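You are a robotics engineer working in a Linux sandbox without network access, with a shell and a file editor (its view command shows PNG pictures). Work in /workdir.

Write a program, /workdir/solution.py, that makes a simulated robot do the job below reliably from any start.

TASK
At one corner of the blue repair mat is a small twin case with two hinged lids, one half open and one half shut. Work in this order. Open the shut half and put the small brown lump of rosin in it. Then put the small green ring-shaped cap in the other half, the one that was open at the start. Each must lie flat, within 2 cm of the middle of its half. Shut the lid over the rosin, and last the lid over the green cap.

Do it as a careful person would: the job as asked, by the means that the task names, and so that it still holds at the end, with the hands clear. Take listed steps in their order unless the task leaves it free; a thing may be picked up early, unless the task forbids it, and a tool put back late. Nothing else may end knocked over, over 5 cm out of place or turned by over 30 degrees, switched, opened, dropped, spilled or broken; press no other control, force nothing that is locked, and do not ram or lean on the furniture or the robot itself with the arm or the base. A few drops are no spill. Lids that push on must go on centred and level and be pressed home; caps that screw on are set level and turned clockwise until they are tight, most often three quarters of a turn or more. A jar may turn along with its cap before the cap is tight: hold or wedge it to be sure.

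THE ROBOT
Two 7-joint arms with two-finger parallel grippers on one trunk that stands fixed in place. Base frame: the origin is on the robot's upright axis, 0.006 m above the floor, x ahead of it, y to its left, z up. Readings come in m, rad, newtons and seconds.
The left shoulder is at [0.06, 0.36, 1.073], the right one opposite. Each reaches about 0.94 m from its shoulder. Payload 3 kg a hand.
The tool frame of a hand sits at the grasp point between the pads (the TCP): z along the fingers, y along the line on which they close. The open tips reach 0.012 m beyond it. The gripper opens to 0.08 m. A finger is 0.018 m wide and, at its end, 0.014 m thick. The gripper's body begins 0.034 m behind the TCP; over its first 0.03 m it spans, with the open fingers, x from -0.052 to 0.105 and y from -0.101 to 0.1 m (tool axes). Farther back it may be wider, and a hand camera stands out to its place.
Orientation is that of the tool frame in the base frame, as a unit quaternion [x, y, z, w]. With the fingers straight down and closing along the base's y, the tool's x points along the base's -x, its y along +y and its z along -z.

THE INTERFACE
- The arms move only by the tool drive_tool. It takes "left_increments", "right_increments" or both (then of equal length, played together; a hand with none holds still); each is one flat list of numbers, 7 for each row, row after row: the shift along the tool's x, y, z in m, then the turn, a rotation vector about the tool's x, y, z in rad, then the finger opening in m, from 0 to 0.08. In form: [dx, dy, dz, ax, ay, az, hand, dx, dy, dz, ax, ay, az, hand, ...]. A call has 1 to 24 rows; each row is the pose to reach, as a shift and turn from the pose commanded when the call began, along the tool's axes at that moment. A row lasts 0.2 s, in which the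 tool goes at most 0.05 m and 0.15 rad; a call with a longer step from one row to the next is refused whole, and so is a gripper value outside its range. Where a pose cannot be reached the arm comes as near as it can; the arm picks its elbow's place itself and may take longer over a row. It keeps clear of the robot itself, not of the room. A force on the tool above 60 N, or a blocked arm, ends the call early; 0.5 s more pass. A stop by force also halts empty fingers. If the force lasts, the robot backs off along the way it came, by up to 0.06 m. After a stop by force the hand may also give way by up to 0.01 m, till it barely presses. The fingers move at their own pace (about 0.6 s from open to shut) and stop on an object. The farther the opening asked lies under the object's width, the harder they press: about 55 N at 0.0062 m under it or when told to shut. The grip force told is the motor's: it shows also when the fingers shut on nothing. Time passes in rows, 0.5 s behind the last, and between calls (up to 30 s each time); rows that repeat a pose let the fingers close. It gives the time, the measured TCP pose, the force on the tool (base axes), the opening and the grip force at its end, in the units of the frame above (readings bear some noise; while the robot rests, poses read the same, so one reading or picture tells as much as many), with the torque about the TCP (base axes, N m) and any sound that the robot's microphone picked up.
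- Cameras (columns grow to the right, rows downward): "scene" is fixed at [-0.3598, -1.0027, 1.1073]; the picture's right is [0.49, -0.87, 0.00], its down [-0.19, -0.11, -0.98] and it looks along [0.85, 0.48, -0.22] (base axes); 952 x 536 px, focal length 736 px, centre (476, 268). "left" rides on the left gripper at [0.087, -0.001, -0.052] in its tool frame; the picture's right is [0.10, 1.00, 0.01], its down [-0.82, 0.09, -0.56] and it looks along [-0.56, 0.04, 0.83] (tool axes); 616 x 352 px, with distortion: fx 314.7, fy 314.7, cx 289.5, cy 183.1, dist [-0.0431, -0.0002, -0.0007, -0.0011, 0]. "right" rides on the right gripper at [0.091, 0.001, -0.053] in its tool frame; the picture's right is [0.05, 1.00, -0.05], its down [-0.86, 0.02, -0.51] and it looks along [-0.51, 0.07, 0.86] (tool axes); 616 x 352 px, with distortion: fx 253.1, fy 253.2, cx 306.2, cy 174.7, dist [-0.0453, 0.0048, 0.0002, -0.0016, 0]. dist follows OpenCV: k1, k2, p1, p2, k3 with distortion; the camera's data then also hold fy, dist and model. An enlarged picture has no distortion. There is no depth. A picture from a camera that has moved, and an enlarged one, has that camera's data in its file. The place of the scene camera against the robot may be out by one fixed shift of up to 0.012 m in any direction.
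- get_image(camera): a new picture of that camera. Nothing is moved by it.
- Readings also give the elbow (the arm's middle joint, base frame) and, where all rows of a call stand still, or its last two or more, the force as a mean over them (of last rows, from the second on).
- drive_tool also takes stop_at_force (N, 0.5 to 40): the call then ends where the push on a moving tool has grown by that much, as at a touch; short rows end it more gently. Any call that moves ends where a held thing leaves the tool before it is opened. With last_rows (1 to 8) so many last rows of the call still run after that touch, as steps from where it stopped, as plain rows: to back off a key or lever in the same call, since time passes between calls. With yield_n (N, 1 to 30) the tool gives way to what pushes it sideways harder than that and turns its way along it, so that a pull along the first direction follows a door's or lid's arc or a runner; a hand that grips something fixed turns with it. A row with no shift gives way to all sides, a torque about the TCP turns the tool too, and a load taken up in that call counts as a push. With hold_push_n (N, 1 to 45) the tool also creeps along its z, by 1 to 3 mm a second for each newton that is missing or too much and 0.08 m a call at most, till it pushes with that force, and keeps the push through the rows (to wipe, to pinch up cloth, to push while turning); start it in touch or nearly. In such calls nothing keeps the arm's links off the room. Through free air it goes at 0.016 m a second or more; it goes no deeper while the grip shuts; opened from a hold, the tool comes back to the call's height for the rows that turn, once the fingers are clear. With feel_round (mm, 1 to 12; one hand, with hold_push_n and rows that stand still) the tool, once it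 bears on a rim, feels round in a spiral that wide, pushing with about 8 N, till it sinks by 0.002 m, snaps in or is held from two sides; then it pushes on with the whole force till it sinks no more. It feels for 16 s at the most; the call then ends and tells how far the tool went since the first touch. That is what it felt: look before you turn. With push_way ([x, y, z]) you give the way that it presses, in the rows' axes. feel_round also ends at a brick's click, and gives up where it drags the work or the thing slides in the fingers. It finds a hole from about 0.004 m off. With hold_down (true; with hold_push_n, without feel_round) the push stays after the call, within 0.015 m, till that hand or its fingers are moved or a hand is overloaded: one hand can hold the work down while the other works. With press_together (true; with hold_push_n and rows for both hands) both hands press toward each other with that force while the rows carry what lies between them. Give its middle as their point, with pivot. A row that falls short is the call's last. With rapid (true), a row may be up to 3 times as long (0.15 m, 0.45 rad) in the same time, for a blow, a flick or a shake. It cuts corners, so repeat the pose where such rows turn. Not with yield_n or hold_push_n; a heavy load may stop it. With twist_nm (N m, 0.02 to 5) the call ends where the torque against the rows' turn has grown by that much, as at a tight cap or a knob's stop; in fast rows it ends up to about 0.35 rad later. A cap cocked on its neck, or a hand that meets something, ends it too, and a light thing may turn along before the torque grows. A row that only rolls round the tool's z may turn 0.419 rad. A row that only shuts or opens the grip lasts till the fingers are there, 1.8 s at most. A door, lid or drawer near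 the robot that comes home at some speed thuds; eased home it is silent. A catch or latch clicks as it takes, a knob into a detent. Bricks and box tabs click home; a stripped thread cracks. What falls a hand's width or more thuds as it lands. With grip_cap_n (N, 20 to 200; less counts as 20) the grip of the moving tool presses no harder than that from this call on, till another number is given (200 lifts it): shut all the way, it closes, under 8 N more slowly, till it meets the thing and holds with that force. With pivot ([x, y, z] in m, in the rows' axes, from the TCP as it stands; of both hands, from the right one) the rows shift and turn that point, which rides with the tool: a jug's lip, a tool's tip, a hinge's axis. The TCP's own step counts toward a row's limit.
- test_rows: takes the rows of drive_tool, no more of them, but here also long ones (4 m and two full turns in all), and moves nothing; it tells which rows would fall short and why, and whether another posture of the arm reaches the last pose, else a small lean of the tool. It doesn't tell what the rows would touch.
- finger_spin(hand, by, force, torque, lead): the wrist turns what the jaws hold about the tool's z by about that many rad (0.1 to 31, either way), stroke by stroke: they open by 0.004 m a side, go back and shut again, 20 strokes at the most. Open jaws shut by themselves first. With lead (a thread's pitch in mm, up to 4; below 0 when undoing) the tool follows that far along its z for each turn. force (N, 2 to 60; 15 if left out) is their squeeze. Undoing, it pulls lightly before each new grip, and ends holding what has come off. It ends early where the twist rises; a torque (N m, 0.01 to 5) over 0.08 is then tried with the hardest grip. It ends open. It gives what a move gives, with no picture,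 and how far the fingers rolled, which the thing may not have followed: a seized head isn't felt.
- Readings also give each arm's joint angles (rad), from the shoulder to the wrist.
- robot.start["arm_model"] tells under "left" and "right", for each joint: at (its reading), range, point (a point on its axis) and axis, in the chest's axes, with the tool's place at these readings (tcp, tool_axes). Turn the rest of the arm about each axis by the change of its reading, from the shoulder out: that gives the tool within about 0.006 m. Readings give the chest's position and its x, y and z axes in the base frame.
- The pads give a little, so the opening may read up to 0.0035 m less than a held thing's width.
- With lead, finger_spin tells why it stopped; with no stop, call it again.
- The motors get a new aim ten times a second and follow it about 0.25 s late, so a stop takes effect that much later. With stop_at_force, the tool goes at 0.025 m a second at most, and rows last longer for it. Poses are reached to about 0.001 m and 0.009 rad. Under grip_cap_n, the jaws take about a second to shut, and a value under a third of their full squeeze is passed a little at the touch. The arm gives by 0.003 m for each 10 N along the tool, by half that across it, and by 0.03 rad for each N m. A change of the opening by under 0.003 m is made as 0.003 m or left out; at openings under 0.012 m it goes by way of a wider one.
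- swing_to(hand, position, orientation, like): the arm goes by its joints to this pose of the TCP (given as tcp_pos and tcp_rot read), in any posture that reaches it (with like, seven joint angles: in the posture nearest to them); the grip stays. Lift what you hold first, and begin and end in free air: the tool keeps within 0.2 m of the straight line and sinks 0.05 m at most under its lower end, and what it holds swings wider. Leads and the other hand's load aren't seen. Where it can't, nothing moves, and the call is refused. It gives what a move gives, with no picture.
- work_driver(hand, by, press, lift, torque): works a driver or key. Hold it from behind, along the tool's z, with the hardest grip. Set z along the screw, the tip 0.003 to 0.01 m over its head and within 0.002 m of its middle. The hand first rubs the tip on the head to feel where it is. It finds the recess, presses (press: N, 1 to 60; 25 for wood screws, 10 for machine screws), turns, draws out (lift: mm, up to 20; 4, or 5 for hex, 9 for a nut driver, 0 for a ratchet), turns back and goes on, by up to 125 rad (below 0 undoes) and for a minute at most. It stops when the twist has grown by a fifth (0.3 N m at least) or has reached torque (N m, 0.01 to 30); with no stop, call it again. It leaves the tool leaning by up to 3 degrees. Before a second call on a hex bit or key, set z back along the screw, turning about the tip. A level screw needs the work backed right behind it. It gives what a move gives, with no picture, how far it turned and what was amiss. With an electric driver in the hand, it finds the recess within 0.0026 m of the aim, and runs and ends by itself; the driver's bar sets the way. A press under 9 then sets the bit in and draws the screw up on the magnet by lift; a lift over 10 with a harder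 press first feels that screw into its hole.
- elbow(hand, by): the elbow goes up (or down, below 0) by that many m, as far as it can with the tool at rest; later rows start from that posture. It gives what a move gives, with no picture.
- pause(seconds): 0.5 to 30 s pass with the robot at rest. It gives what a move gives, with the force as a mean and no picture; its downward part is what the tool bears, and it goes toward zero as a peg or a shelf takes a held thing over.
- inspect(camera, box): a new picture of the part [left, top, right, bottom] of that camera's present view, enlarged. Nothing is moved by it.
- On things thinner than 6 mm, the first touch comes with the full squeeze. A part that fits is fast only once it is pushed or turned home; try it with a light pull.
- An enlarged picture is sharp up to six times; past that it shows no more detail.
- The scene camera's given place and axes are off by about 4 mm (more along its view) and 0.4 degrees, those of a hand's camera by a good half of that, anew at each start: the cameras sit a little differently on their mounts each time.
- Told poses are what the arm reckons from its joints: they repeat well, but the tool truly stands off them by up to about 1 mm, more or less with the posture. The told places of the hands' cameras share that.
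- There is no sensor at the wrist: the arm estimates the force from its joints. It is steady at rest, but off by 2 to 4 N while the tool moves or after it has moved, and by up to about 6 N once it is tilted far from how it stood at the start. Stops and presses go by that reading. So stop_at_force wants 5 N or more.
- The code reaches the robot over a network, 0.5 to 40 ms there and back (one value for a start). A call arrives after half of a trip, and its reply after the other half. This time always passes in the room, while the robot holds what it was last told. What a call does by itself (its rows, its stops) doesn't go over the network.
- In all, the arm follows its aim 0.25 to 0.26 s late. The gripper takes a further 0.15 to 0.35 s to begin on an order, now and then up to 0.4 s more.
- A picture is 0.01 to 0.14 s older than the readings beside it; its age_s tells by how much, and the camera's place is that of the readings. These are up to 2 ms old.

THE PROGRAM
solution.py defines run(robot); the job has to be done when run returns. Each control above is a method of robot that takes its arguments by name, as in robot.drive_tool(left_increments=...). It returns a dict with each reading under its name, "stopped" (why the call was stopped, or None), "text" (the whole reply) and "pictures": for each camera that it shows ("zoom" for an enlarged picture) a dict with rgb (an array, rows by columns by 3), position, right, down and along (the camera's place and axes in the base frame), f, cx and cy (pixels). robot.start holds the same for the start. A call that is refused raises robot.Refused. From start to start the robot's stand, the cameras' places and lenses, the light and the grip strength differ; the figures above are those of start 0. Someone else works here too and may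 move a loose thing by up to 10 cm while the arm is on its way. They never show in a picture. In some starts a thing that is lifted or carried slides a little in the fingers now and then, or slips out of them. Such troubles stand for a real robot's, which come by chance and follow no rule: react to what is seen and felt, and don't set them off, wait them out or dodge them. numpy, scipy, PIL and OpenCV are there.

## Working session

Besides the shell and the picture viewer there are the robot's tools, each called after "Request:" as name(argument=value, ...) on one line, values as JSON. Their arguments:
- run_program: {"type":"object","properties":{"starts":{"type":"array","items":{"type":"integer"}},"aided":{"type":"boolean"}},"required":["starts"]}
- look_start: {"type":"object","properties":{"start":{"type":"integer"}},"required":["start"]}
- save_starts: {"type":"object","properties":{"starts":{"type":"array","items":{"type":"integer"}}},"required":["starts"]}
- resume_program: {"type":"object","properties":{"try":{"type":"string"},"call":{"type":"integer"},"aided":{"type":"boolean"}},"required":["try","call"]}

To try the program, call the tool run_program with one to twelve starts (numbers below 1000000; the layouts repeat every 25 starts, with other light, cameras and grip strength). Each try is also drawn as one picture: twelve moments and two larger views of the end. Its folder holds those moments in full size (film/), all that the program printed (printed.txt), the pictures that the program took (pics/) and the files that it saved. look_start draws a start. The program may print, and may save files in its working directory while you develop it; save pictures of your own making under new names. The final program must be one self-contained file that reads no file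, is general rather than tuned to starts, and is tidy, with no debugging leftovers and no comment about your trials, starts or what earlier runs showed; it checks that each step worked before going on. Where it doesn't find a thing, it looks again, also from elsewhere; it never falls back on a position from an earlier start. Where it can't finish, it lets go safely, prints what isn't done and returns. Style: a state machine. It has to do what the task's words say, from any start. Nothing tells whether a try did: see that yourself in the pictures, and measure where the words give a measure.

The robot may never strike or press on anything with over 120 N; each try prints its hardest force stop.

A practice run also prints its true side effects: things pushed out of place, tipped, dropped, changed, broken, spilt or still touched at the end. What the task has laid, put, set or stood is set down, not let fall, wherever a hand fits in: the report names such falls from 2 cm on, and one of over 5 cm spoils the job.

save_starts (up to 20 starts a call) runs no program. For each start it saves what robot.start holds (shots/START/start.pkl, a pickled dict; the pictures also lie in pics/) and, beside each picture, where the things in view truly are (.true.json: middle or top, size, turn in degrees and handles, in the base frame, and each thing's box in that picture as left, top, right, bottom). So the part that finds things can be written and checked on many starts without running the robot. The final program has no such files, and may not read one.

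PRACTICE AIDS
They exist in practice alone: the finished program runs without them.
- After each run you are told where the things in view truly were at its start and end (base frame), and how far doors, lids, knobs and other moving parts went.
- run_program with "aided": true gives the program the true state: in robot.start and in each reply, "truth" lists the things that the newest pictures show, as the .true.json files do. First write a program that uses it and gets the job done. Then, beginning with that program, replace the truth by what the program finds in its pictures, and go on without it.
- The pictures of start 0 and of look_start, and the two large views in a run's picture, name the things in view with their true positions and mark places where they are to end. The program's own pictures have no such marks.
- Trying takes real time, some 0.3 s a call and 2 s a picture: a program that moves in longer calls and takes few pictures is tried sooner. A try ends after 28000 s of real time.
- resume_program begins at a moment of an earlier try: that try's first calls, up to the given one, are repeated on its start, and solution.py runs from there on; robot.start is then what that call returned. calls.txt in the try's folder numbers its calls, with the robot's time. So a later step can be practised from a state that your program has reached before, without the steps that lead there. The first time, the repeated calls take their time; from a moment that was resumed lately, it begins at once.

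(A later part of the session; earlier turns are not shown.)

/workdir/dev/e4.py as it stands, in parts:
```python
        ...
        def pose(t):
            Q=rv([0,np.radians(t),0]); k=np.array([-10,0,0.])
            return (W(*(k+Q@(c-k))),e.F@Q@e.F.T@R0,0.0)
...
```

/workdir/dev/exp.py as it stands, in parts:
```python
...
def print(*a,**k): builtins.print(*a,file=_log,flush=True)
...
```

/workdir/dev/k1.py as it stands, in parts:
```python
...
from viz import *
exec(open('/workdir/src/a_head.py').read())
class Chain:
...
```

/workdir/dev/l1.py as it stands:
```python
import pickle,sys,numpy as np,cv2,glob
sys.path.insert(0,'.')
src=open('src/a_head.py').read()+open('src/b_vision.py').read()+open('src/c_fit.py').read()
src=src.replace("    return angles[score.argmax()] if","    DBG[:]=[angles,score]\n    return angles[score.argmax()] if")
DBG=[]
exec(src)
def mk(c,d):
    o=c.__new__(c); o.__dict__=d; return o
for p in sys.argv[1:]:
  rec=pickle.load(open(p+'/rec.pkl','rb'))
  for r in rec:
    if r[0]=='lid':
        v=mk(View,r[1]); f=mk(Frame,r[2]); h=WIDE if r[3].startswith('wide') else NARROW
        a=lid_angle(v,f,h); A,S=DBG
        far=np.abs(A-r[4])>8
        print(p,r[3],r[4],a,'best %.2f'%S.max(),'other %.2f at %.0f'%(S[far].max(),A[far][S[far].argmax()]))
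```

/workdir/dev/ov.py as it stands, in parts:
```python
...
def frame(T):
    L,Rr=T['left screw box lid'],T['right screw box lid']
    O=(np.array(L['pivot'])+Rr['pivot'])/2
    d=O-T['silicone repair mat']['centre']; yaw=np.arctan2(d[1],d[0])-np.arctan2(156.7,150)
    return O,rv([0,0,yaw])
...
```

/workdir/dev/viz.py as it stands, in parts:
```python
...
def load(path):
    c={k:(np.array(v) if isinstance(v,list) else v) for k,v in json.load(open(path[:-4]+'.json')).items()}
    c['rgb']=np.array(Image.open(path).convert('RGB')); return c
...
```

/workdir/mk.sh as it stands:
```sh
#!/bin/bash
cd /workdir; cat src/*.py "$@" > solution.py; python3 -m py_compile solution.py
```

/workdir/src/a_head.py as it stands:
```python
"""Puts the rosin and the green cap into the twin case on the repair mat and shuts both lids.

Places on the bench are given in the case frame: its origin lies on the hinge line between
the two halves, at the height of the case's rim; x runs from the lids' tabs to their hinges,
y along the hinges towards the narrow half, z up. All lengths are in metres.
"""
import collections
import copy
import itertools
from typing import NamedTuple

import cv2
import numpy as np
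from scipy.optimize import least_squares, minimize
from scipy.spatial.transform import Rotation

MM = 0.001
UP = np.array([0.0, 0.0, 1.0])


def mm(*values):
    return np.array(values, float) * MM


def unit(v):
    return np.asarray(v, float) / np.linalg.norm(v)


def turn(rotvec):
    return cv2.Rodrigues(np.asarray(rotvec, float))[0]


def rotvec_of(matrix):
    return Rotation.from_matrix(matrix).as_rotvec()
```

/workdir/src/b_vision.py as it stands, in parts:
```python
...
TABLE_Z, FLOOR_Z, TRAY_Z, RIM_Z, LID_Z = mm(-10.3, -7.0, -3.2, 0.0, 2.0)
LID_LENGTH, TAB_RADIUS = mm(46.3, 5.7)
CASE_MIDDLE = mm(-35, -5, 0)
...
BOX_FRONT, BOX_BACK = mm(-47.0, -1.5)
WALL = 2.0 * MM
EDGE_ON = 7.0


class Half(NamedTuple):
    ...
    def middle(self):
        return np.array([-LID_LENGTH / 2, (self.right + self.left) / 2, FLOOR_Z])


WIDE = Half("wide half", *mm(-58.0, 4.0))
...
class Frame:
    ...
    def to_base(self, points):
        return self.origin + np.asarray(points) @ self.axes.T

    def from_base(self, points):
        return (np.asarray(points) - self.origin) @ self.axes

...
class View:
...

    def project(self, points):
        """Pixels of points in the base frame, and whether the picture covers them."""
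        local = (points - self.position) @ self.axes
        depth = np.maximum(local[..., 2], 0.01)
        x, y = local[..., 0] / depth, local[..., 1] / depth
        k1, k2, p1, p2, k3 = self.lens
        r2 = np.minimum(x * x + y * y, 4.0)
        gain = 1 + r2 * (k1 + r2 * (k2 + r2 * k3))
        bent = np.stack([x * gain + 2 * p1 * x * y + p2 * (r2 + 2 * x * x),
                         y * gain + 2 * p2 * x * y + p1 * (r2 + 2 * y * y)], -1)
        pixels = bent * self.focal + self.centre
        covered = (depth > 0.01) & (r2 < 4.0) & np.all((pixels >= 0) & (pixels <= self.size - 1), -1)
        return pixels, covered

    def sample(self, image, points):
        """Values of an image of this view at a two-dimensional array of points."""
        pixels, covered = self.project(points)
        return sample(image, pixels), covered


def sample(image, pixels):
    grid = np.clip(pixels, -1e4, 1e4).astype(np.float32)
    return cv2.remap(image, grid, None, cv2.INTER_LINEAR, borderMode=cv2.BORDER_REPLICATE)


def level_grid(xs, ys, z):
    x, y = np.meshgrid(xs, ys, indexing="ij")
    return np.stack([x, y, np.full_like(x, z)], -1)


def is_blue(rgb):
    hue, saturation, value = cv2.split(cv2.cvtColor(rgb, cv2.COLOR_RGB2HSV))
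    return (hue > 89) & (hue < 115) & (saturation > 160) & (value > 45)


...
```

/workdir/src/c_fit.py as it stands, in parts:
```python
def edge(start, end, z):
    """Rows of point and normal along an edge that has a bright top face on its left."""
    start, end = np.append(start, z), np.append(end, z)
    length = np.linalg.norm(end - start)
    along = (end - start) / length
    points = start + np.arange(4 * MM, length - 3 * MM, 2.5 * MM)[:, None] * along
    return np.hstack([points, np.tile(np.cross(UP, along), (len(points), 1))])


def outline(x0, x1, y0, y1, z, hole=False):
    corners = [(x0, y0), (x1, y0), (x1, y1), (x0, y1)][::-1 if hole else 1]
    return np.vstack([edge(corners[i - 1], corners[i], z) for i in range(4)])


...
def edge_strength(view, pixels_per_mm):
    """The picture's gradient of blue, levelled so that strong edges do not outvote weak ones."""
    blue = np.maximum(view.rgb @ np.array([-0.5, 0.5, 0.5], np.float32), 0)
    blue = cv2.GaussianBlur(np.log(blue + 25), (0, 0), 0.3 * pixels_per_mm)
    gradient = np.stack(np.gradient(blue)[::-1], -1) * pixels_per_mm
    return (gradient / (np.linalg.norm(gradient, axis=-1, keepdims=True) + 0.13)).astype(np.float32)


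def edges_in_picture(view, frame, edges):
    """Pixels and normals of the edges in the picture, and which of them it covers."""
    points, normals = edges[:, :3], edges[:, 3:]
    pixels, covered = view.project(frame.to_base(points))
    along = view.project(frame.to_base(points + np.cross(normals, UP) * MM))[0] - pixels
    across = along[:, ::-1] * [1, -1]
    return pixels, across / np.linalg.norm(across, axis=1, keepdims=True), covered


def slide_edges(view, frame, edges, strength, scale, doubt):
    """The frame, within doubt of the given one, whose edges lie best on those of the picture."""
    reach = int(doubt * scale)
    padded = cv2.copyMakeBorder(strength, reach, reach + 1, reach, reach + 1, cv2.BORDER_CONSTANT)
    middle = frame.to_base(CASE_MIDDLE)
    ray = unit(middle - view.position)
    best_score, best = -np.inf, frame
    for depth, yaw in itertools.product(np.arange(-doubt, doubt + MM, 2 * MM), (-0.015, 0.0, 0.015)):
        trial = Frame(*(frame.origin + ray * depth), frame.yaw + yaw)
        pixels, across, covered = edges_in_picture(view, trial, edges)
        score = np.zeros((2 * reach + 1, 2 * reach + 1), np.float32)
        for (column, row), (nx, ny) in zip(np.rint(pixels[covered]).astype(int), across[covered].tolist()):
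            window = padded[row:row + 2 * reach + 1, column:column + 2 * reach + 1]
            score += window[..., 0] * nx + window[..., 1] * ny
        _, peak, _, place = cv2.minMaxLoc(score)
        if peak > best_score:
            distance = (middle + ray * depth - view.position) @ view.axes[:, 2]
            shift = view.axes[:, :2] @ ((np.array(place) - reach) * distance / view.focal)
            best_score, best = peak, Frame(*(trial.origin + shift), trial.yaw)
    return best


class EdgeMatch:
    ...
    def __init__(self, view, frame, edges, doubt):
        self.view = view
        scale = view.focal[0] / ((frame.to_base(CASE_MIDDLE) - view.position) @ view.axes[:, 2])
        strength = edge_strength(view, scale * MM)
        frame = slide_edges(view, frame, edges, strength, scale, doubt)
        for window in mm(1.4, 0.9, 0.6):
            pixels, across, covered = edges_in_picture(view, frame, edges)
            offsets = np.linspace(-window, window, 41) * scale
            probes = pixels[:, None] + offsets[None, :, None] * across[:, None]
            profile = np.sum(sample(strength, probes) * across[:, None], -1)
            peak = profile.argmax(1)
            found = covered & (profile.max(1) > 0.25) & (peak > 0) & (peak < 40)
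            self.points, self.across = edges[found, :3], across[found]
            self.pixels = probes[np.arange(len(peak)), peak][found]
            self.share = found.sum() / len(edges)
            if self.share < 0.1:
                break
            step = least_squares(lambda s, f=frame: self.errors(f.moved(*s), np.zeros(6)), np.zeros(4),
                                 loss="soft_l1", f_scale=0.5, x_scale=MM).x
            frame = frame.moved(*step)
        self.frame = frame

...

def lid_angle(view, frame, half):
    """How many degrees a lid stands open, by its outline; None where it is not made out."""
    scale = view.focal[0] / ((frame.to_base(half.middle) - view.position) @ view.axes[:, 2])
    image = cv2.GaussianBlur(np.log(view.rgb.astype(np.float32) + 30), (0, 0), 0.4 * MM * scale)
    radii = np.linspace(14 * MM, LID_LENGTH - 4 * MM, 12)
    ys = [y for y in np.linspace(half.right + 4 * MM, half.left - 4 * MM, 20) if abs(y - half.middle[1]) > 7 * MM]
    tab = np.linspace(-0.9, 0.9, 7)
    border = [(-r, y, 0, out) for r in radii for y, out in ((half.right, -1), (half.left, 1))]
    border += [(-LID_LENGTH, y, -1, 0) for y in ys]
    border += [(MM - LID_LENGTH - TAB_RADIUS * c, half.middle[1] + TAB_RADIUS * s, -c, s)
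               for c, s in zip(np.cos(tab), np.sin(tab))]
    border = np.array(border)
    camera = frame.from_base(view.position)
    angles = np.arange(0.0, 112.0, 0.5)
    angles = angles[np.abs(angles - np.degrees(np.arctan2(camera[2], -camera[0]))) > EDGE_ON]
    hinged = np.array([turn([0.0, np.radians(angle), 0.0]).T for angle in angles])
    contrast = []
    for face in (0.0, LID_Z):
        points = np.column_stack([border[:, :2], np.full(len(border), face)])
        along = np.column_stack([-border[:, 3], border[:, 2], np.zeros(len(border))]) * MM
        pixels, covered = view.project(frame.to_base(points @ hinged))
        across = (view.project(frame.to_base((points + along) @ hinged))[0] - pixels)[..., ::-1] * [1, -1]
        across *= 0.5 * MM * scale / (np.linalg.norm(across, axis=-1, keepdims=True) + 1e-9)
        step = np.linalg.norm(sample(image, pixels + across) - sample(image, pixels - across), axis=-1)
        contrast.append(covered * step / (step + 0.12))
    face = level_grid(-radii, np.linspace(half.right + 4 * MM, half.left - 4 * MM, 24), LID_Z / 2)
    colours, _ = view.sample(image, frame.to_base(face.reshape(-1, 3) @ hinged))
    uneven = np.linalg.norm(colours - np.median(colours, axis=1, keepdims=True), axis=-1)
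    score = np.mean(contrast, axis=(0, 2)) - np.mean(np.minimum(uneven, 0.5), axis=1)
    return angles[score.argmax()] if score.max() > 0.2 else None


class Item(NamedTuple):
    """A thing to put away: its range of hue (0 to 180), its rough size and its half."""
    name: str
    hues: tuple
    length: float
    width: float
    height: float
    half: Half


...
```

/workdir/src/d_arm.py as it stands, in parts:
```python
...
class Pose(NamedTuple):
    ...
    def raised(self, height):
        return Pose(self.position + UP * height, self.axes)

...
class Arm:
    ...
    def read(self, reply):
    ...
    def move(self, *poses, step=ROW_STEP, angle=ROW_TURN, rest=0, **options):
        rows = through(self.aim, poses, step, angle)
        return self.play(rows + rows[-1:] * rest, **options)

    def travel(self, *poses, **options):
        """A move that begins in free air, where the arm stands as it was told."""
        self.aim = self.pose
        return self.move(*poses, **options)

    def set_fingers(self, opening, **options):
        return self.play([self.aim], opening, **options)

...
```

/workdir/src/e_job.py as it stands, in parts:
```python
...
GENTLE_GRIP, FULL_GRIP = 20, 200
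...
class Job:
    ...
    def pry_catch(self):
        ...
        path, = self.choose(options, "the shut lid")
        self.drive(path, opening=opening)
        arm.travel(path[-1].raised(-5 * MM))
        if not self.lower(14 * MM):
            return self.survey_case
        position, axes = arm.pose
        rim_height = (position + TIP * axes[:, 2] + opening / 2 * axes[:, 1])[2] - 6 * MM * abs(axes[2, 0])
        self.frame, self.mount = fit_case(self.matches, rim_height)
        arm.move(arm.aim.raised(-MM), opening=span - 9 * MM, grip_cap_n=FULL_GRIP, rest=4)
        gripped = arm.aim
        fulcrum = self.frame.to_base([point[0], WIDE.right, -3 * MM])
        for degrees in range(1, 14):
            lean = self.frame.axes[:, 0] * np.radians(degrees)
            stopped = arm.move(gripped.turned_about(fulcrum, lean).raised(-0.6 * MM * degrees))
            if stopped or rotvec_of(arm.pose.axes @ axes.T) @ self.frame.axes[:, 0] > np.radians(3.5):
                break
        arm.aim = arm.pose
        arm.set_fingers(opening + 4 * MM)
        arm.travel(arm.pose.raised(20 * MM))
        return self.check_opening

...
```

```bash
cd /workdir && python3 - <<'E'
s=open('src/c_fit.py').read()
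s=s.replace('''    """Rows of point and normal along an edge that has a bright top face on its left."""''','''    """Rows of point and direction along an edge that has a bright top face on its left."""''')
s=s.replace("np.tile(np.cross(UP, along), (len(points), 1))","np.tile(along, (len(points), 1))")
a=s.index("def edges_in_picture"); b=s.index("def slide_edges")
s=s[:a]+'''def edges_in_picture(view, frame, edges):
    """Pixels and normals of the edges in the picture, and which of them it covers."""
    points, directions = edges[..., :3], edges[..., 3:]
    pixels, covered = view.project(frame.to_base(points))
    along = view.project(frame.to_base(points + directions * MM))[0] - pixels
    across = along[..., ::-1] * [1, -1]
    return pixels, across / (np.linalg.norm(across, axis=-1, keepdims=True) + 1e-9), covered


'''+s[b:]
a=s.index("def lid_angle"); b=s.index("class Item(")
s=s[:a]+'''def lid_angle(view, frame, half):
    """How many degrees a lid stands open; None where it is not made out.

    At the right angle its outline shows, its face is plain blue, and so much of the rim is
    seen as it leaves free. Angles at which the camera would see it edge on tell nothing.
    """
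    camera = frame.from_base(view.position)
    angles = np.arange(0.0, 112.0, 0.5)
    angles = angles[np.abs(angles - np.degrees(np.arctan2(camera[2], -camera[0]))) > 7]
    hinged = np.array([turn([0.0, np.radians(angle), 0.0]).T for angle in angles])
    strength = edge_strength(view, view.scale_at(frame.to_base(half.middle)) * MM)

    def contrast(edges):
        pixels, across, covered = edges_in_picture(view, frame, edges)
        return covered * np.sum(sample(strength, pixels) * across, -1)

    border = np.vstack([outline(-LID_LENGTH, 0.0, half.right, half.left, z) for z in (0.0, LID_Z)])
    border = border[(border[:, 0] < -12 * MM) & (np.abs(border[:, 1] - half.middle[1]) > TAB_RADIUS)]
    outlined = np.abs(contrast((border.reshape(-1, 3) @ hinged).reshape(len(angles), -1, 6)))

    face = level_grid(np.linspace(2 * MM - LID_LENGTH, -3 * MM, 30), np.linspace(half.right + 2 * MM, half.left - 2 * MM, 30), MM)
    pixels, _ = view.project(frame.to_base(face.reshape(-1, 3) @ hinged))
    marred = np.sum(sample(strength, pixels) ** 2, -1) + sample(np.float32(~is_blue(view.rgb)), pixels)

    mouth = outline(BOX_FRONT + WALL, BOX_BACK - WALL, half.right + WALL, half.left - WALL, RIM_Z, hole=True)
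    points, eye = (mouth[:, :3] - UP * MM) @ hinged.transpose(0, 2, 1), (hinged @ camera)[:, None]
    x, y, _ = np.moveaxis(points + (eye - points) * points[..., 2:] / (points - eye)[..., 2:], -1, 0)
    hidden = (eye[..., 2] > 0) & (x > -LID_LENGTH) & (y > half.right) & (y < half.left)

    score = outlined.mean(1) - marred.mean(1) + np.mean(~hidden * (contrast(mouth[None]) - 0.2), 1)
    return angles[score.argmax()] if score.max() > 0.2 else None


'''+s[b:]
s=s.replace("scale = view.focal[0] / ((frame.to_base(CASE_MIDDLE) - view.position) @ view.axes[:, 2])","scale = view.scale_at(frame.to_base(CASE_MIDDLE))")
open('src/c_fit.py','w').write(s)
s=open('src/b_vision.py').read()
s=s.replace('EDGE_ON = 7.0\n','')
s=s.replace('''    def project(self, points):''','''    def scale_at(self, point):
        """Pixels per metre at a point in the base frame."""
        return self.focal[0] / max((point - self.position) @ self.axes[:, 2], 0.03)

    def project(self, points):''')
open('src/b_vision.py','w').write(s)
E
python3 dev/l1.py runs/010_start1
```

```text
runs/010_start1 wide half 6.3 8.5 best 0.48 other 0.09 at 14
runs/010_start1 narrow half 110.0 106.5 best 0.81 other 0.58 at 102
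runs/010_start1 wide half 58.5 58.0 best 0.54 other 0.41 at 10
runs/010_start1 narrow half 110.0 107.0 best 0.68 other 0.42 at 102
runs/010_start1 wide half 108.2 109.0 best 0.88 other 0.70 at 100
runs/010_start1 narrow half 110.0 106.0 best 0.75 other 0.55 at 102
runs/010_start1 wide half 108.2 108.5 best 0.87 other 0.71 at 100
runs/010_start1 narrow half 110.0 106.0 best 0.73 other 0.55 at 102
runs/010_start1 wide half 108.8 109.5 best 0.91 other 0.70 at 100
runs/010_start1 narrow half 110.0 107.0 best 0.75 other 0.48 at 102
runs/010_start1 wide half 108.8 109.5 best 0.92 other 0.71 at 100
runs/010_start1 narrow half 110.0 106.5 best 0.78 other 0.53 at 102
```

```bash
cd /workdir && python3 - <<'E'
s=open('src/e_job.py').read()
s=s.replace("opening=span - 9 * MM, grip_cap_n=FULL_GRIP","opening=span - 13 * MM, grip_cap_n=FULL_GRIP")
s=s.replace("""        arm.aim = arm.pose
        arm.set_fingers(opening + 4 * MM)
        arm.travel(arm.pose.raised(20 * MM))
""","""        arm.set_fingers(opening + 4 * MM)
        arm.move(arm.aim.raised(20 * MM))
""")
open('src/e_job.py','w').write(s)
E
./mk.sh dev/hook.py
cat > lg <<'E'
#!/bin/bash
# usage: lg <run-prefix> [from-state-regex]
d=$(ls -d /workdir/runs/$1* | tail -1)
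cat $d/out.txt | tr -s ' ' | sed 's/array//g; s/\[ /[/g; s/ \]/]/g; s/ (right)//; s/ (left)//' | cut -c1-170 | awk -v p="${2:-.}" '$0~p{f=1} f'
E
chmod +x lg
```

```text
(no output)
```

Request:
run_program(starts=[1], aided=true)

```text
start 1: the program ran to its end; ended at 226 s after 139 calls; force stops 0; side effects: none; picture: runs/011_start1/film.png
truly, at the start (base frame, m): right screw box lid middle [0.639, 0.094, 0.794], turned to -0.0 degrees (shut 0.0, open 110.0); rosin lump middle [0.524, 0.034, 0.791], turned -86.0 degrees; silicone repair mat middle [0.526, -0.048, 0.79], turned -84.0 degrees; green tube cap middle [0.457, 0.019, 0.789], turned 117.0 degrees; left screw box lid middle [0.665, 0.151, 0.816], turned to 110.0 degrees (shut 0.0, open 110.0); alcohol bottle cap middle [0.476, 0.198, 0.964], turned 7.0 degrees; alcohol bottle middle [0.476, 0.198, 0.874], turned 7.0 degrees; nozzle cap middle [0.727, -0.202, 0.901], turned -134.0 degrees; old phone battery middle [0.457, -0.155, 0.793], turned -89.0 degrees; opened phone middle [0.457, -0.144, 0.793], turned -89.0 degrees; bamboo toothbrush middle [0.49, -0.251, 0.795], turned 33.0 degrees; SIM tray middle [0.474, 0.115, 0.79], turned -97.0 degrees; green screwdriver middle [0.495, -0.261, 0.792], turned -150.0 degrees; yellow-capped screwdriver middle [0.444, -0.257, 0.792], turned -153.0 degrees; vibration motor board middle [0.641, -0.2, 0.794], turned 6.0 degrees; front camera module middle [0.601, -0.225, 0.79], turned -36.0 degrees
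truly, at the end (base frame, m): right screw box lid middle [0.655, 0.093, 0.795], turned to 0.0 degrees (shut 0.0, open 110.0); rosin lump middle [0.649, 0.093, 0.79], turned -162.0 degrees; silicone repair mat middle [0.538, -0.046, 0.79], turned -86.0 degrees; green tube cap middle [0.648, 0.144, 0.789], turned 116.0 degrees; left screw box lid middle [0.682, 0.149, 0.816], turned to 110.0 degrees (shut 0.0, open 110.0); spare logic board middle [0.613, 0.079, 0.789], turned -84.0 degrees; alcohol bottle cap middle [0.476, 0.198, 0.964], turned 7.0 degrees; phone back cover middle [0.506, 0.103, 0.791], turned -86.0 degrees; camera module middle [0.606, 0.102, 0.789], turned 103.0 degrees; SIM tray middle [0.49, 0.118, 0.79], turned -98.0 degrees; spare charging board middle [0.607, 0.134, 0.789], turned -109.0 degrees; alcohol bottle middle [0.476, 0.198, 0.874], turned 7.0 degrees; board cover plate middle [0.597, 0.157, 0.791], turned -93.0 degrees; opened phone middle [0.466, -0.141, 0.793], turned -90.0 degrees; old phone battery middle [0.466, -0.152, 0.793], turned -90.0 degrees; nozzle cap middle [0.728, -0.202, 0.901], turned -133.0 degrees
truly, parts that move: right screw box lid turns from 0 (shut) to 110 (open) degrees: -0 at the start, -0 to 108.3 on the way, 0 at the end; left screw box lid turns from 0 (shut) to 110 (open) degrees: 110 at the start, 110 to 110 on the way, 110 at the end; left desk drawer slides from 0 (shut) to 310 (open) mm: 0 at the start, 0 to 0 on the way, 0 at the end
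Stopped: could not shut the wide half
Not done: shut the wide half; shut the narrow half
```

```bash
cd /workdir && ./lg 011 search_item | head -100
```

```text
STATE search_item t 91.4
 t93.7 n7 tips [-170.1 -61.1 110.9] att [90. -0.2 0.] w79.8 g0 F [-0.6 0.7 -0.4] M [0. -0.1 -0.1] q4 1.99 
 item rosin (([-142.4, -75.3, -3.9]), 103, 0.28) true (([-143.3, -75.1, -2.7]), -91, 0)
STATE pick_item t 93.7
 t97.0 n6 tips [-142.4 -73.9 8.2] att [103.4 -0. 0.3] w51.7 g0 F [-1.1 0.3 0.9] M [-0.1 -0.1 -0.1] q4 1.92 
 item rosin (([-144. , -72.4, -3.9]), 76, 0.14) true (([-143.3, -75.1, -2.7]), -91, 0)
 t98.7 n6 tips [-144.2 -73.2 9.5] att [75.7 -0.1 -0.3] w27.7 g0 F [-0.9 0.4 0.5] M [-0.1 -0.1 0.] q4 1.93 
 t99.4 n1 tips [-143.8 -72.2 1.3] att [75.7 -0. 0.3] w27.7 g0 F [0.1 1.5 0.8] M [-0.1 -0. -0.] q4 1.92 
 t101.9 n14 tips [-143.7 -72.3 -5.8] att [75.7 -0.1 0.1] w27.7 g0 F [-0.3 -0.2 0.8] M [0.1 0. -0.1] q4 1.92 row 10: touch as
 t102.6 n1 tips [-143.6 -72.3 -4.6] att [75.7 -0. 0.3] w27.7 g0 F [-0.8 -0.5 -0.1] M [0.2 0. -0.1] q4 1.92 
 t104.5 n1 tips [-143.5 -72.3 -4.6] att [75.7 -0. 0.3] w12.8 g16 F [-1.6 -1. 2.1] M [0.2 0. -0.] q4 1.92 
STATE carry_item t 104.5
 t105.5 n2 tips [-144.1 -72.4 10.5] att [75.7 -0. 0.3] w12.8 g16 F [-0.1 -0.6 0.3] M [0.1 -0.1 -0.1] q4 1.93 
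 t109.2 n16 tips [-27.1 -26.7 9.7] att [0.4 0.2 -0.1] w12.6 g19 F [0. -2.1 -0.3] M [0.3 0. 0.] q4 1.31 
 t110.0 n1 tips [-25.8 -26.1 7.9] att [0.1 0.2 -0.] w12.6 g18 F [-0.3 0.1 1.1] M [-0. -0.2 -0.1] q4 1.30 
 t113.5 n18 tips [-25.6 -25.9 -4.8] att [0.1 0.1 -0.] w12.6 g19 F [-0.4 0.1 2.4] M [-0.1 -0. 0.] q4 1.29 row 15: touch as
 t114.2 n1 tips [-25.6 -25.8 -3.5] att [0.1 0.2 -0.] w12.6 g19 F [-0.3 0.2 1.] M [-0. -0. -0.] q4 1.29 
 t115.3 n1 tips [-25.8 -26.2 -4.2] att [0.1 -0.3 0.] w18.7 g0 F [0. 0.4 1.8] M [0. -0.1 0.] q4 1.28 
 t116.6 n4 tips [-25.7 -26.6 11.] att [0.1 -0.3 0.] w18.7 g0 F [0.4 -1.3 -0.4] M [0.1 0.1 -0.1] q4 1.29 
STATE check_item t 116.6
 t120.2 n15 tips [-35.2 -5.1 69.9] att [79.9 0.1 -0.2] w80.0 g0 F [0.8 -0.5 -0.6] M [0.1 0. -0.] q4 1.27 
 match 0.80 (([-0.5, -0.2, -0.4]), -0.1)
 lid wide half 109.5 true 108.3
 lid narrow half 106.5 true 110.0
 item rosin (([-28.7, -25.3, -3.9]), -172, 0.15) true (([-28.5, -26.3, -2.7]), -166, 0)
STATE search_item t 120.2
 t122.4 n7 tips [-170.2 -59.8 109.1] att [89.6 0. 0.2] w80.0 g0 F [0.2 -0. 0.5] M [0.1 0.1 0.] q4 1.99 
 item green cap (([-211.9, -83.7, -5.]), -138, 0.22) true (([-212.2, -84.2, -4.7]), 111, 0)
STATE pick_item t 122.4
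 t125.7 n6 tips [-211.9 -84.3 9.1] att [90.5 -0.1 0.1] w48.9 g0 F [0.2 -0.4 0.2] M [0.1 0.1 0.] q4 2.17 
 item green cap (([-211.6, -81.4, -5.]), -171, 0.06) true (([-212.2, -84.2, -4.7]), 111, 0)
 t126.9 n3 tips [-211.4 -80.5 9.3] att [89.7 -0.1 -0.2] w29.0 g0 F [-0.2 -0.6 -0.2] M [0.1 -0. -0.] q4 2.15 
 t127.6 n1 tips [-212. -81.4 1.8] att [90.1 0.2 0.1] w29.0 g0 F [-0.2 -0.1 1.3] M [0.2 0. -0.1] q4 2.16 
 t130.2 n14 tips [-211.2 -81.9 -6.] att [90.1 0.2 0.1] w29.0 g0 F [0.5 0.5 0.9] M [-0. 0. 0.1] q4 2.15 row 11: touch as
 t130.9 n1 tips [-211.2 -82. -5.] att [90.1 0.2 0.1] w29.0 g0 F [-0. 0.8 0.5] M [-0.1 -0. 0.1] q4 2.15 
 t132.7 n1 tips [-211.3 -82. -4.9] att [90.1 0.2 0.1] w13.0 g18 F [0.4 -0. 3.] M [-0. 0.1 0.] q4 2.15 
STATE carry_item t 132.7
 t134.0 n2 tips [-212.1 -82. 10.6] att [90.1 0.2 0.1] w13.0 g18 F [-0.4 -0.2 -1.2] M [0.1 -0.1 -0.] q4 2.16 
 t137.1 n13 tips [-26.3 26.8 10.3] att [90.4 4. 8.] w13.0 g19 F [-0.5 -1.4 0.] M [0.2 -0. -0.1] q4 1.28 
 t137.8 n1 tips [-26.3 25.5 7.1] att [90.4 3.9 8.1] w13.0 g18 F [0.3 0.8 0.2] M [-0.2 0. -0.1] q4 1.28 
 t140.5 n12 tips [-26.3 25.8 -0.1] att [90.4 3.9 8.1] w13.0 g18 F [-0.8 0.6 1.2] M [-0. -0.1 -0.] q4 1.27 row 11: touch as
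 t141.2 n1 tips [-26.3 25.8 -0.1] att [90.4 3.9 8.1] w13.0 g18 F [-0.3 0.7 0.8] M [0. -0.1 -0.] q4 1.27 
 t142.3 n1 tips [-26.2 25.8 -0.1] att [90.4 3.9 8.1] w18.9 g0 F [-0.7 1.1 0.3] M [-0. 0. -0.1] q4 1.27 
 t143.6 n4 tips [-25.8 26. 15.3] att [90.4 3.9 8.1] w18.9 g0 F [0. 0.3 -0.8] M [-0. 0. -0.2] q4 1.28 
STATE check_item t 143.6
 t145.3 n6 tips [-35.8 -5.3 69.6] att [79.7 0.1 0.1] w79.8 g0 F [0.9 1.2 -0.4] M [-0.1 0.1 0.] q4 1.28 
 match 0.80 (([-0.4, -0.2, -0.4]), -0.3)
 lid wide half 109.5 true 108.3
 lid narrow half 106.0 true 110.0
 item green cap (([-25.6, 25.7, -5.]), 178, 0.12) true (([-26. , 24.6, -4.7]), 112, 0)
STATE shut_lid t 145.3
 t150.8 n3 tips [37.1 -26.5 63.5] att [90.1 -0.1 0.1] w0.0 g0 F [0.2 0.2 0.2] M [0.1 0. -0.] q4 0.77 
 t156.2 n24 tips [-30.5 -27.2 9.5] att [90.1 -0.1 0.1] w0.0 g0 F [0.8 -0.7 1.2] M [0.1 0.1 0.1] q4 1.32 
 t158.4 n12 tips [-30.4 -27.1 5.3] att [90.2 -0.1 0.1] w0.0 g0 F [-0.3 -0.1 2.2] M [0. 0.1 0.] q4 1.31 row 9: touch as 
STATE press_home t 158.4
 t159.3 n2 tips [-30.4 -27.1 4.8] att [90.2 -0.1 0.2] w0.0 g1 F [-1.6 -1.2 5.4] M [0.1 0.2 0.] q4 1.31 
 t160.2 n2 tips [-30.4 -26.8 4.5] att [90.2 0. 0.2] w0.0 g1 F [-1.5 -1.9 8.8] M [0. 0.1 0.] q4 1.31 
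 t161.1 n2 tips [-30.3 -26.8 4.3] att [90.2 0. 0.2] w0.0 g1 F [-2.8 -2.8 12.1] M [0. 0.2 0.] q4 1.31 
 t162.0 n2 tips [-30.3 -26.8 4.2] att [90.2 0.1 0.2] w0.0 g2 F [-3.9 -1.9 15.5] M [0. 0.2 0.] q4 1.31 
 t162.9 n2 tips [-30.3 -26.8 4.] att [90.1 0.3 -0.] w0.0 g2 F [-3.7 -3.5 20.1] M [0.1 0.1 -0.] q4 1.31 
 t163.8 n2 tips [-30.1 -27. 3.8] att [90.1 0.3 0.2] w0.0 g1 F [-4.9 -4.4 23.5] M [0.1 0.1 0.] q4 1.31 
 t164.8 n2 tips [-30.1 -27. 3.7] att [90.1 0.3 0.2] w0.0 g2 F [-6.6 -5.5 27.2] M [0.1 0.1 -0.] q4 1.31 
 t165.7 n2 tips [-30.2 -27. 3.6] att [90.2 0.5 0.1] w0.0 g1 F [-5.2 -3.9 30.9] M [0.1 0.1 0.] q4 1.32 
 t166.6 n2 tips [-30.4 -27. 1.9] att [90.1 0.7 0.2] w0.0 g2 F [-2.4 -2.9 32.4] M [0. 0.1 0.] q4 1.32 heard: click
 t167.9 n4 tips [-31.5 -26.9 18.1] att [89.6 -0. -0.2] w0.0 g0 F [0.1 0.2 -0.9] M [-0. 0.1 -0.1] q4 1.32 
 t169.6 n6 tips [-35. -5.2 70.2] att [80.3 0.1 -0.1] w79.8 g0 F [-0.8 -1.6 -0.2] M [0.3 -0.1 -0.1] q4 1.27 
 match 0.54 (([-0.4, -0.5, -0.3]), -0.2)
 lid wide half 5.5 true 0.0
 lid narrow half 107.5 true 110.0
STATE shut_lid t 169.6
 t174.9 n3 tips [-30.9 -26. 63.8] att [90.1 0.2 -0.1] w0.0 g38 F [-0.3 0.5 0.9] M [-0. 0.1 -0.1] q4 1.33 
 t177.6 n11 tips [-31.7 -27.6 8.4] att [89.9 -0.4 0.3] w0.0 g38 F [-0.1 0.4 0.6] M [0. -0. 0.1] q4 1.32 
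 t180.1 n12 tips [-31.5 -27.8 2.3] att [89.9 -0.4 0.3] w0.0 g38 F [-0.7 -0.3 0.6] M [0. -0. 0.1] q4 1.32 row 10: touch as
STATE press_home t 180.1
 t181.0 n2 tips [-31.4 -27.6 2.2] att [89.9 -0.3 0.3] w0.0 g38 F [-2.7 -1.7 5.5] M [-0. -0. 0.1] q4 1.32 
 t181.9 n2 tips [-31.3 -27.1 19.1] att [89.9 0.2 -0.2] w0.0 g38 F [0.4 0.7 -0.7] M [-0. -0. -0.] q4 1.33 
 t183.6 n6 tips [-35.2 -4.4 69.] att [80. -0.3 -0.1] w80.0 g0 F [-0.2 -0.3 -0.2] M [0. -0.1 -0.1] q4 1.26 
 match 0.71 (([-0.3, -0.7, 0.1]), -0.1)
 lid wide half 5.0 true 0.0
 lid narrow half 107.0 true 110.0
STATE shut_lid t 183.6
 t189.0 n3 tips [-30.6 -27. 64.2] att [90. 0.4 -0.1] w0.0 g0 F [0.3 0.1 0.4] M [0.1 0. -0.] q4 1.34 
 t191.9 n12 tips [-31.1 -27. 8.8] att [90. -0.2 -0.1] w0.0 g0 F [0.9 -0.1 0.4] M [0. 0. 0.1] q4 1.31 
 t194.2 n12 tips [-30.9 -27.2 2.2] att [90. -0.1 -0.1] w0.0 g0 F [-0.5 0. 1.8] M [0. -0.1 0.] q4 1.31 row 9: touch as 
STATE press_home t 194.2
 t195.1 n2 tips [-31.4 -26.9 19.3] att [89.9 -0.2 0.4] w0.0 g0 F [-0.3 0.3 -0.3] M [-0. -0. -0.1] q4 1.33 
 t196.8 n6 tips [-34.6 -4.7 69.4] att [80.3 -0.1 -0.1] w79.8 g0 F [0. 0.1 0.3] M [0.1 -0.1 -0.] q4 1.27 
 match 0.70 (([-0.2, -0.6, 0.1]), -0.1)
 lid wide half 5.0 true 0.0
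 lid narrow half 105.5 true 110.0
STATE shut_lid t 196.8
 t202.2 n3 tips [-32. -26.7 64.5] att [89.7 0.3 -0.] w0.0 g0 F [-0.1 0.7 0.7] M [0.1 0. -0.1] q4 1.34 
 t205.2 n12 tips [-30.9 -26.8 8.7] att [90.3 0.2 -0.] w0.0 g0 F [-0.3 1.2 1.4] M [-0.1 -0.1 0.1] q4 1.32 
 t207.5 n12 tips [-30.2 -27.8 2.3] att [90.3 -0.3 0.] w0.0 g0 F [-0.9 -0.5 2.5] M [0.1 -0.2 -0.1] q4 1.31 row 9: touch as 
STATE press_home t 207.5
 t208.4 n2 tips [-31.3 -26.7 19.] att [89.8 0.3 -0.] w0.0 g0 F [0. 0.3 -0.3] M [0. 0. -0.1] q4 1.33 
 t210.2 n6 tips [-35.1 -4.6 70.2] att [80. 0. 0.2] w79.6 g0 F [-0.5 0.3 -0.2] M [0.1 -0.1 -0.1] q4 1.27 
 match 0.71 (([-0.3, -0.7, 0.]), -0.1)
 lid wide half 5.5 true 0.0
 lid narrow half 107.5 true 110.0
```

View /workdir/runs/011_start1/film.png

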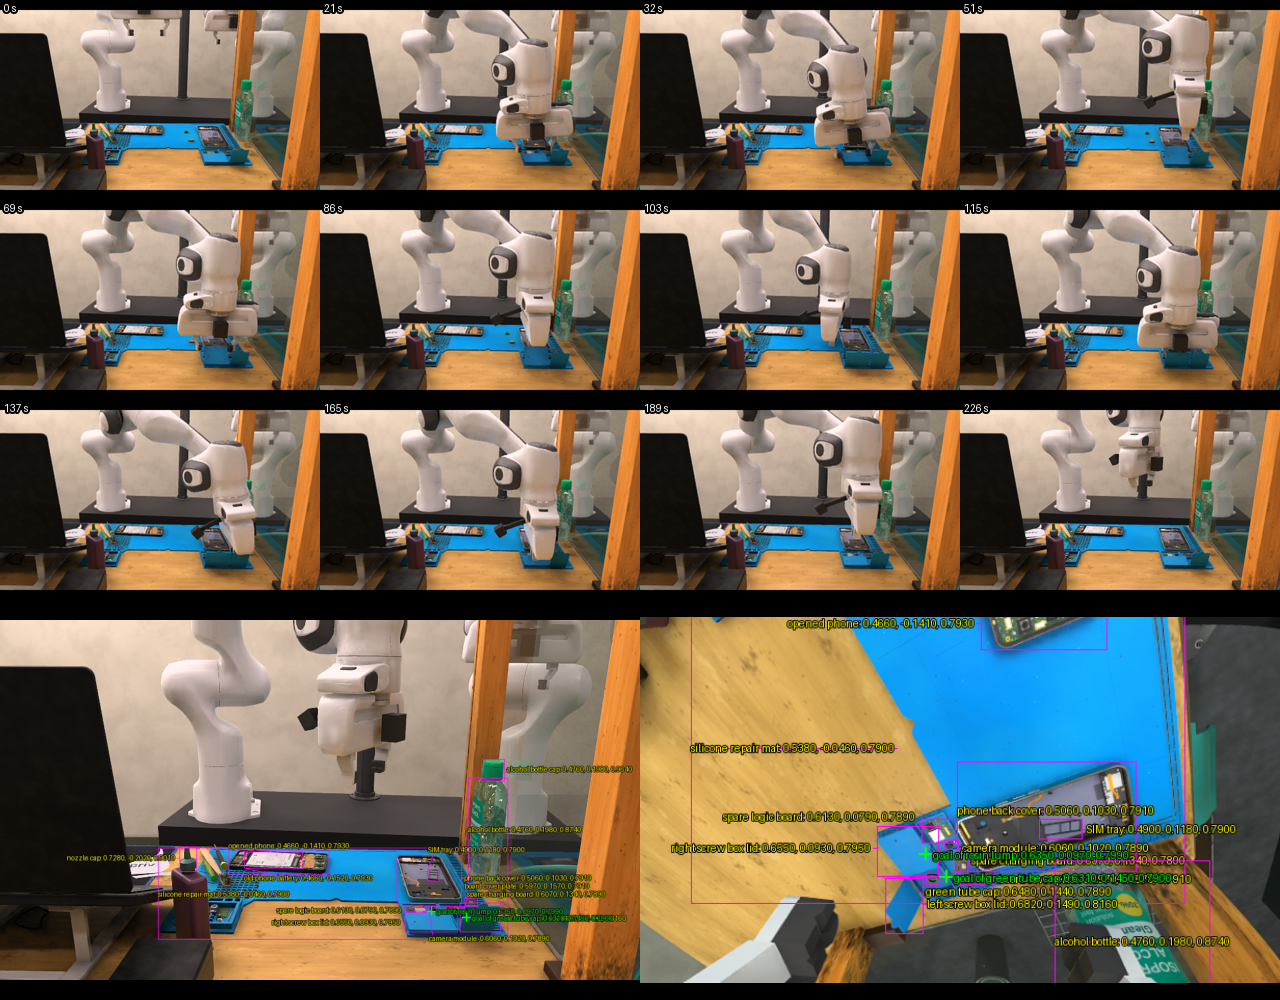

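```bash
cd /workdir && ./lg 011 pry_catch | awk '/search_item/{exit} 1'; cat > dev/ms.py <<'E'
import pickle,sys,numpy as np
np.set_printoptions(precision=1,suppress=True)
for p in sys.argv[1:]:
    rec=pickle.load(open(p+'/rec.pkl','rb')); o=None; out=[]
    for r in rec:
        if r[0]=='match':
            T=r[5]; q=np.array(T['right screw box lid']['pivot']); 
            if o is None: o=q
            out.append('%s@%.0f'%(((q-o)@r[2]['axes']*1000)[:2],T['right screw box lid']['now']))
    print(p,*out)
E
python3 dev/ms.py runs/011_start1 runs/010_start1
```

```text
STATE pry_catch t 17.8
 t20.7 n4 tips [-40.6 -27. 7.3] att [0.2 -0.1 3.4] w68.0 g0 F [1. 0.1 1.2] M [0. 0.1 0.1] q4 1.49 
 t21.4 n1 tips [-39.3 -27. 2.2] att [-0.4 -0. 3.4] w68.0 g0 F [0.1 -0.2 1.5] M [-0. 0. 0.] q4 1.48 
 t24.3 n12 tips [-40. -27.2 -6.9] att [-0.3 -0. 3.4] w68.0 g0 F [-0.4 -0.5 0.9] M [0. -0. -0.] q4 1.48 row 12: touch as
 fit (([-0.5, -0.1, -0.3]), -0.1) mount [2.6 1.3 2.6 5.4 -8.2 2.6] res [0.6 0.4 0.6]
 t25.9 n5 tips [-39.9 -26.7 -4.3] att [0.2 -0.1 3.3] w61.1 g49 F [0.8 1.3 2.6] M [-0.1 -0.2 0.2] q4 1.48 
 t26.6 n1 tips [-39.8 -26.9 -5.2] att [0.2 0.1 4.] w61.1 g49 F [-0.5 1.7 3.3] M [0.3 -0.1 0.3] q4 1.49 
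 t27.3 n1 tips [-39.7 -26.9 -5.3] att [0.2 -0. 4.1] w61.1 g49 F [0.3 1.6 3.6] M [-0.9 0.1 0.1] q4 1.49 
 t28.0 n1 tips [-39.7 -26.9 -5.4] att [0.2 -0. 4.2] w61.1 g49 F [0.7 3. 1.6] M [-0.7 -0.5 0.3] q4 1.49 
 t28.7 n1 tips [-39.7 -27. -5.5] att [0.2 0.1 4.4] w61.1 g50 F [1.5 4.7 4.4] M [-1.9 0.1 0.1] q4 1.49 
 t29.4 n1 tips [-39.7 -27. -5.4] att [0.2 -0. 4.4] w61.1 g48 F [2.3 6.3 3.8] M [-2.2 0.1 0.2] q4 1.49 
 t30.2 n1 tips [-39.6 -26.9 -6.6] att [-0. -0. 8.2] w61.7 g49 F [-2.3 1.5 8.1] M [-0.6 -0.3 0.1] q4 1.53 
 t32.1 n1 tips [-39.5 -27.1 -7.4] att [0.1 0. 7.7] w71.4 g0 F [-0.2 -0.2 -0.2] M [0. -0. -0.2] q4 1.52 
 t32.8 n1 tips [-39.4 -28.2 7.6] att [-0.2 -0.3 9.4] w71.4 g0 F [-0.4 -0.1 0.] M [-0.1 -0. -0.1] q4 1.55 
STATE check_opening t 32.8
 t36.4 n15 tips [-35.6 -3.6 69.7] att [80. 0.3 0.] w79.6 g0 F [0.7 0.8 0.3] M [-0. 0.1 0.] q4 1.35 
 match 0.67 (([-0.4, -0.9, 0.]), -0.2)
 lid wide half 7.5 true 5.2
 lid narrow half 107.0 true 110.0
STATE lift_lid t 36.4
 t40.2 n14 tips [-47.1 -27.7 12.3] att [0.2 -0.1 0.] w71.4 g0 F [-0.6 -0. 0.9] M [0. -0.1 -0.1] q4 1.48 
 t41.9 n6 tips [-46.2 -26.9 0.9] att [-0.3 -0.2 -0.1] w71.4 g0 F [0.7 0.2 1.1] M [0. 0.1 0.] q4 1.47 
 t43.6 n1 tips [-46.1 -26.7 1.1] att [-0.3 -0.2 0.] w61.1 g20 F [0.7 -0.7 0.9] M [0.1 0. 0.] q4 1.47 
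 t46.3 n11 tips [-22.4 -28. 30.4] att [-0.4 -0.4 -0.4] w61.3 g21 F [-3.5 -1.9 -3.6] M [-0.4 0.1 -0.1] q4 1.36 
 t47.9 n1 tips [-22.2 -27.9 30.9] att [-0.4 -0.5 -0.4] w72.2 g0 F [-1.2 -0.8 -0.3] M [0.1 -0.1 -0.1] q4 1.35 
STATE check_opening t 47.9
 t51.2 n14 tips [-35.1 -4.8 71.2] att [80.2 0.5 0.3] w80.0 g0 F [0.3 1.1 0.8] M [-0.1 0. -0.] q4 1.37 
 match 0.55 (([-0.4, 2.4, -0.2]), -0.0)
 lid wide half 8.5 true 47.5
 lid narrow half 111.5 true 110.0
STATE lift_lid t 51.2
 t55.3 n14 tips [-46.4 -25.9 12.] att [0.1 0.2 -0.1] w72.0 g0 F [0.7 0.7 1.4] M [-0. -0. 0.] q4 1.42 
 t57.0 n6 tips [-46.5 -27.4 1.9] att [0.1 0.2 -0.1] w72.0 g0 F [0.5 -0.5 1.1] M [0. 0.1 0.] q4 1.42 
 t58.3 n1 tips [-47.1 -27.6 1.6] att [-0.2 -0.2 0.4] w56.7 g0 F [-0.2 0.1 -0.3] M [0.1 -0. 0.] q4 1.42 
 t59.9 n1 tips [-46.9 -27.7 1.6] att [-0.2 -0.2 0.4] w71.6 g0 F [-0. -0.1 -0.4] M [0.1 -0. -0.] q4 1.42 
STATE check_opening t 59.9
 t63.4 n15 tips [-34.6 -4.4 69.6] att [80. 0.2 -0.4] w79.8 g0 F [-0.3 -0.4 -0.2] M [0.1 -0.1 -0.1] q4 1.27 
 match 0.66 (([-0.3, -0.5, -0.3]), -0.1)
 lid wide half 47.5 true 47.5
 lid narrow half 107.0 true 110.0
STATE lift_lid t 63.4
 t67.2 n13 tips [-32.9 -27. 36.3] att [0. 0. 0.5] w71.6 g0 F [0.3 0.8 1.1] M [-0.1 0.1 0.1] q4 1.37 
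 t68.9 n6 tips [-33.6 -26.9 24.7] att [0. -0.1 -0.2] w71.6 g0 F [0.5 0.2 1.4] M [0. 0.1 0.] q4 1.36 
 t71.2 n1 tips [-33.6 -26.9 24.8] att [0. -0.2 -0.2] w61.3 g21 F [1.1 0.4 1.1] M [-0. 0.1 0.] q4 1.36 
 t73.9 n11 tips [-23.2 -28. 31.3] att [-0.3 -0.6 -0.4] w61.3 g21 F [-4. -1.6 -2.5] M [-0.3 0.2 -0.3] q4 1.30 
 t76.7 n1 tips [-23.2 -28. 29.2] att [-0.2 -0.2 -0.4] w72.2 g0 F [-0.7 0.9 -1.] M [-0.1 -0. -0.] q4 1.31 
STATE check_opening t 76.7
 t80.0 n14 tips [-34.1 -4.7 72.8] att [80.5 0.1 0.1] w80.0 g0 F [-0.7 0.6 0.6] M [-0. -0.1 0.] q4 1.29 
 match 0.67 (([-0.5, -0. , -0.5]), -0.1)
 lid wide half 57.5 true 57.9
 lid narrow half 108.0 true 110.0
STATE push_lid_open t 80.0
 t85.9 n4 tips [-46. -37.1 30.2] att [89.8 -0.1 0.1] w0.0 g0 F [-0.7 0.2 0.7] M [0. -0. 0.] q4 1.44 
 t89.2 n14 tips [-5.4 -36.2 30.8] att [89.8 -0.2 0.1] w0.0 g0 F [-0.3 0.3 0.5] M [-0.1 -0. -0.1] q4 1.21 
 t89.9 n1 tips [-13.1 -36.6 31.6] att [90.3 0.4 0.1] w0.0 g0 F [0. 0.3 0.2] M [0.1 -0. -0.] q4 1.27 
STATE check_opening t 89.9
 t91.4 n5 tips [-34.7 -4.7 69.] att [79.7 0.1 -0.2] w79.8 g0 F [-0.7 -0.2 1.4] M [0.1 -0. 0.1] q4 1.27 
 match 0.80 (([-0.5, -0. , -0.6]), -0.1)
 lid wide half 109.0 true 108.3
 lid narrow half 106.5 true 110.0
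runs/011_start1 [0. 0.]@-0 [0. 0.]@-0 [0. 0.]@-0 [0. 0.]@5 [10.9 -1.9]@48 [10.9 -1.9]@48 [15.8 -3.1]@58 [15.8 -3.1]@108 [15.8 -3.2]@108 [15.8 -3.1]@108 [15.8 -3.1]@0 [15.8 -3.2]@0 [15.8 -3.2]@0 [15.8 -3.2]@0 [15.8 -3.2]@0
runs/010_start1 [0. 0.]@-0 [0. 0.]@-0 [0. 0.]@-0 [0. 0.]@6 [ 4.8 -2.4]@58 [ 4.8 -2.4]@108 [ 4.8 -2.4]@108 [ 4.8 -2.4]@109 [ 4.8 -2.4]@109
```

```bash
cd /workdir && cat > dev/base.py <<'E'
import pickle,sys,numpy as np,cv2,glob
SRC=open('/workdir/src/a_head.py').read()+open('/workdir/src/b_vision.py').read()+open('/workdir/src/c_fit.py').read()
SRC=SRC.replace("    return angles[score.argmax()] if","    DBG[:]=[angles,score]\n    return angles[score.argmax()] if")
DBG=[]
exec(SRC)
np.set_printoptions(precision=1,suppress=True,linewidth=200)
def mk(c,d):
    o=c.__new__(c); o.__dict__=d; return o
def recs(p): return pickle.load(open(p+'/rec.pkl','rb'))
def mosaic(ims,n,path):
    h=max(i.shape[0] for i in ims); w=max(i.shape[1] for i in ims)
    W=np.zeros((h*((len(ims)+n-1)//n),w*n,3),np.uint8)
    for k,i in enumerate(ims): W[h*(k//n):h*(k//n)+i.shape[0],w*(k%n):w*(k%n)+i.shape[1]]=i
    cv2.imwrite(path,W[...,::-1])
def crop(v,f,pts,sets,k=3):
    px=v.project(f.to_base(pts))[0]; lo=np.maximum(px.min(0)-12,0).astype(int); hi=(px.max(0)+12).astype(int)
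    im=cv2.resize(v.rgb[lo[1]:hi[1],lo[0]:hi[0]],None,fx=k,fy=k,interpolation=cv2.INTER_CUBIC)
    for P,c in sets:
        for q in v.project(f.to_base(P))[0]:
            cv2.circle(im,tuple(((q-lo+0.5)*k-0.5).round().astype(int).tolist()),1,c,-1)
    return im
E
cat > dev/l2.py <<'E'
exec(open('dev/base.py').read())
R=[r for r in recs('runs/011_start1') if r[0]=='lid' and r[3].startswith('wide')]
ims=[]
for r in (R[0],R[-1]):
    v=mk(View,r[1]); f=mk(Frame,r[2]); H=turn([0,np.radians(r[4]),0]).T
    o=[outline(-LID_LENGTH,0,WIDE.right,WIDE.left,z)[::2,:3]@H for z in (0,LID_Z)]
    ims.append(crop(v,f,mm([5,-62,0],[-58,-62,0],[5,20,0],[-58,20,0]),[(o[0],(255,0,0)),(o[1],(255,255,0))],4))
mosaic(ims,2,'m1.png')
E
python3 dev/l2.py
```

```text
(no output)
```

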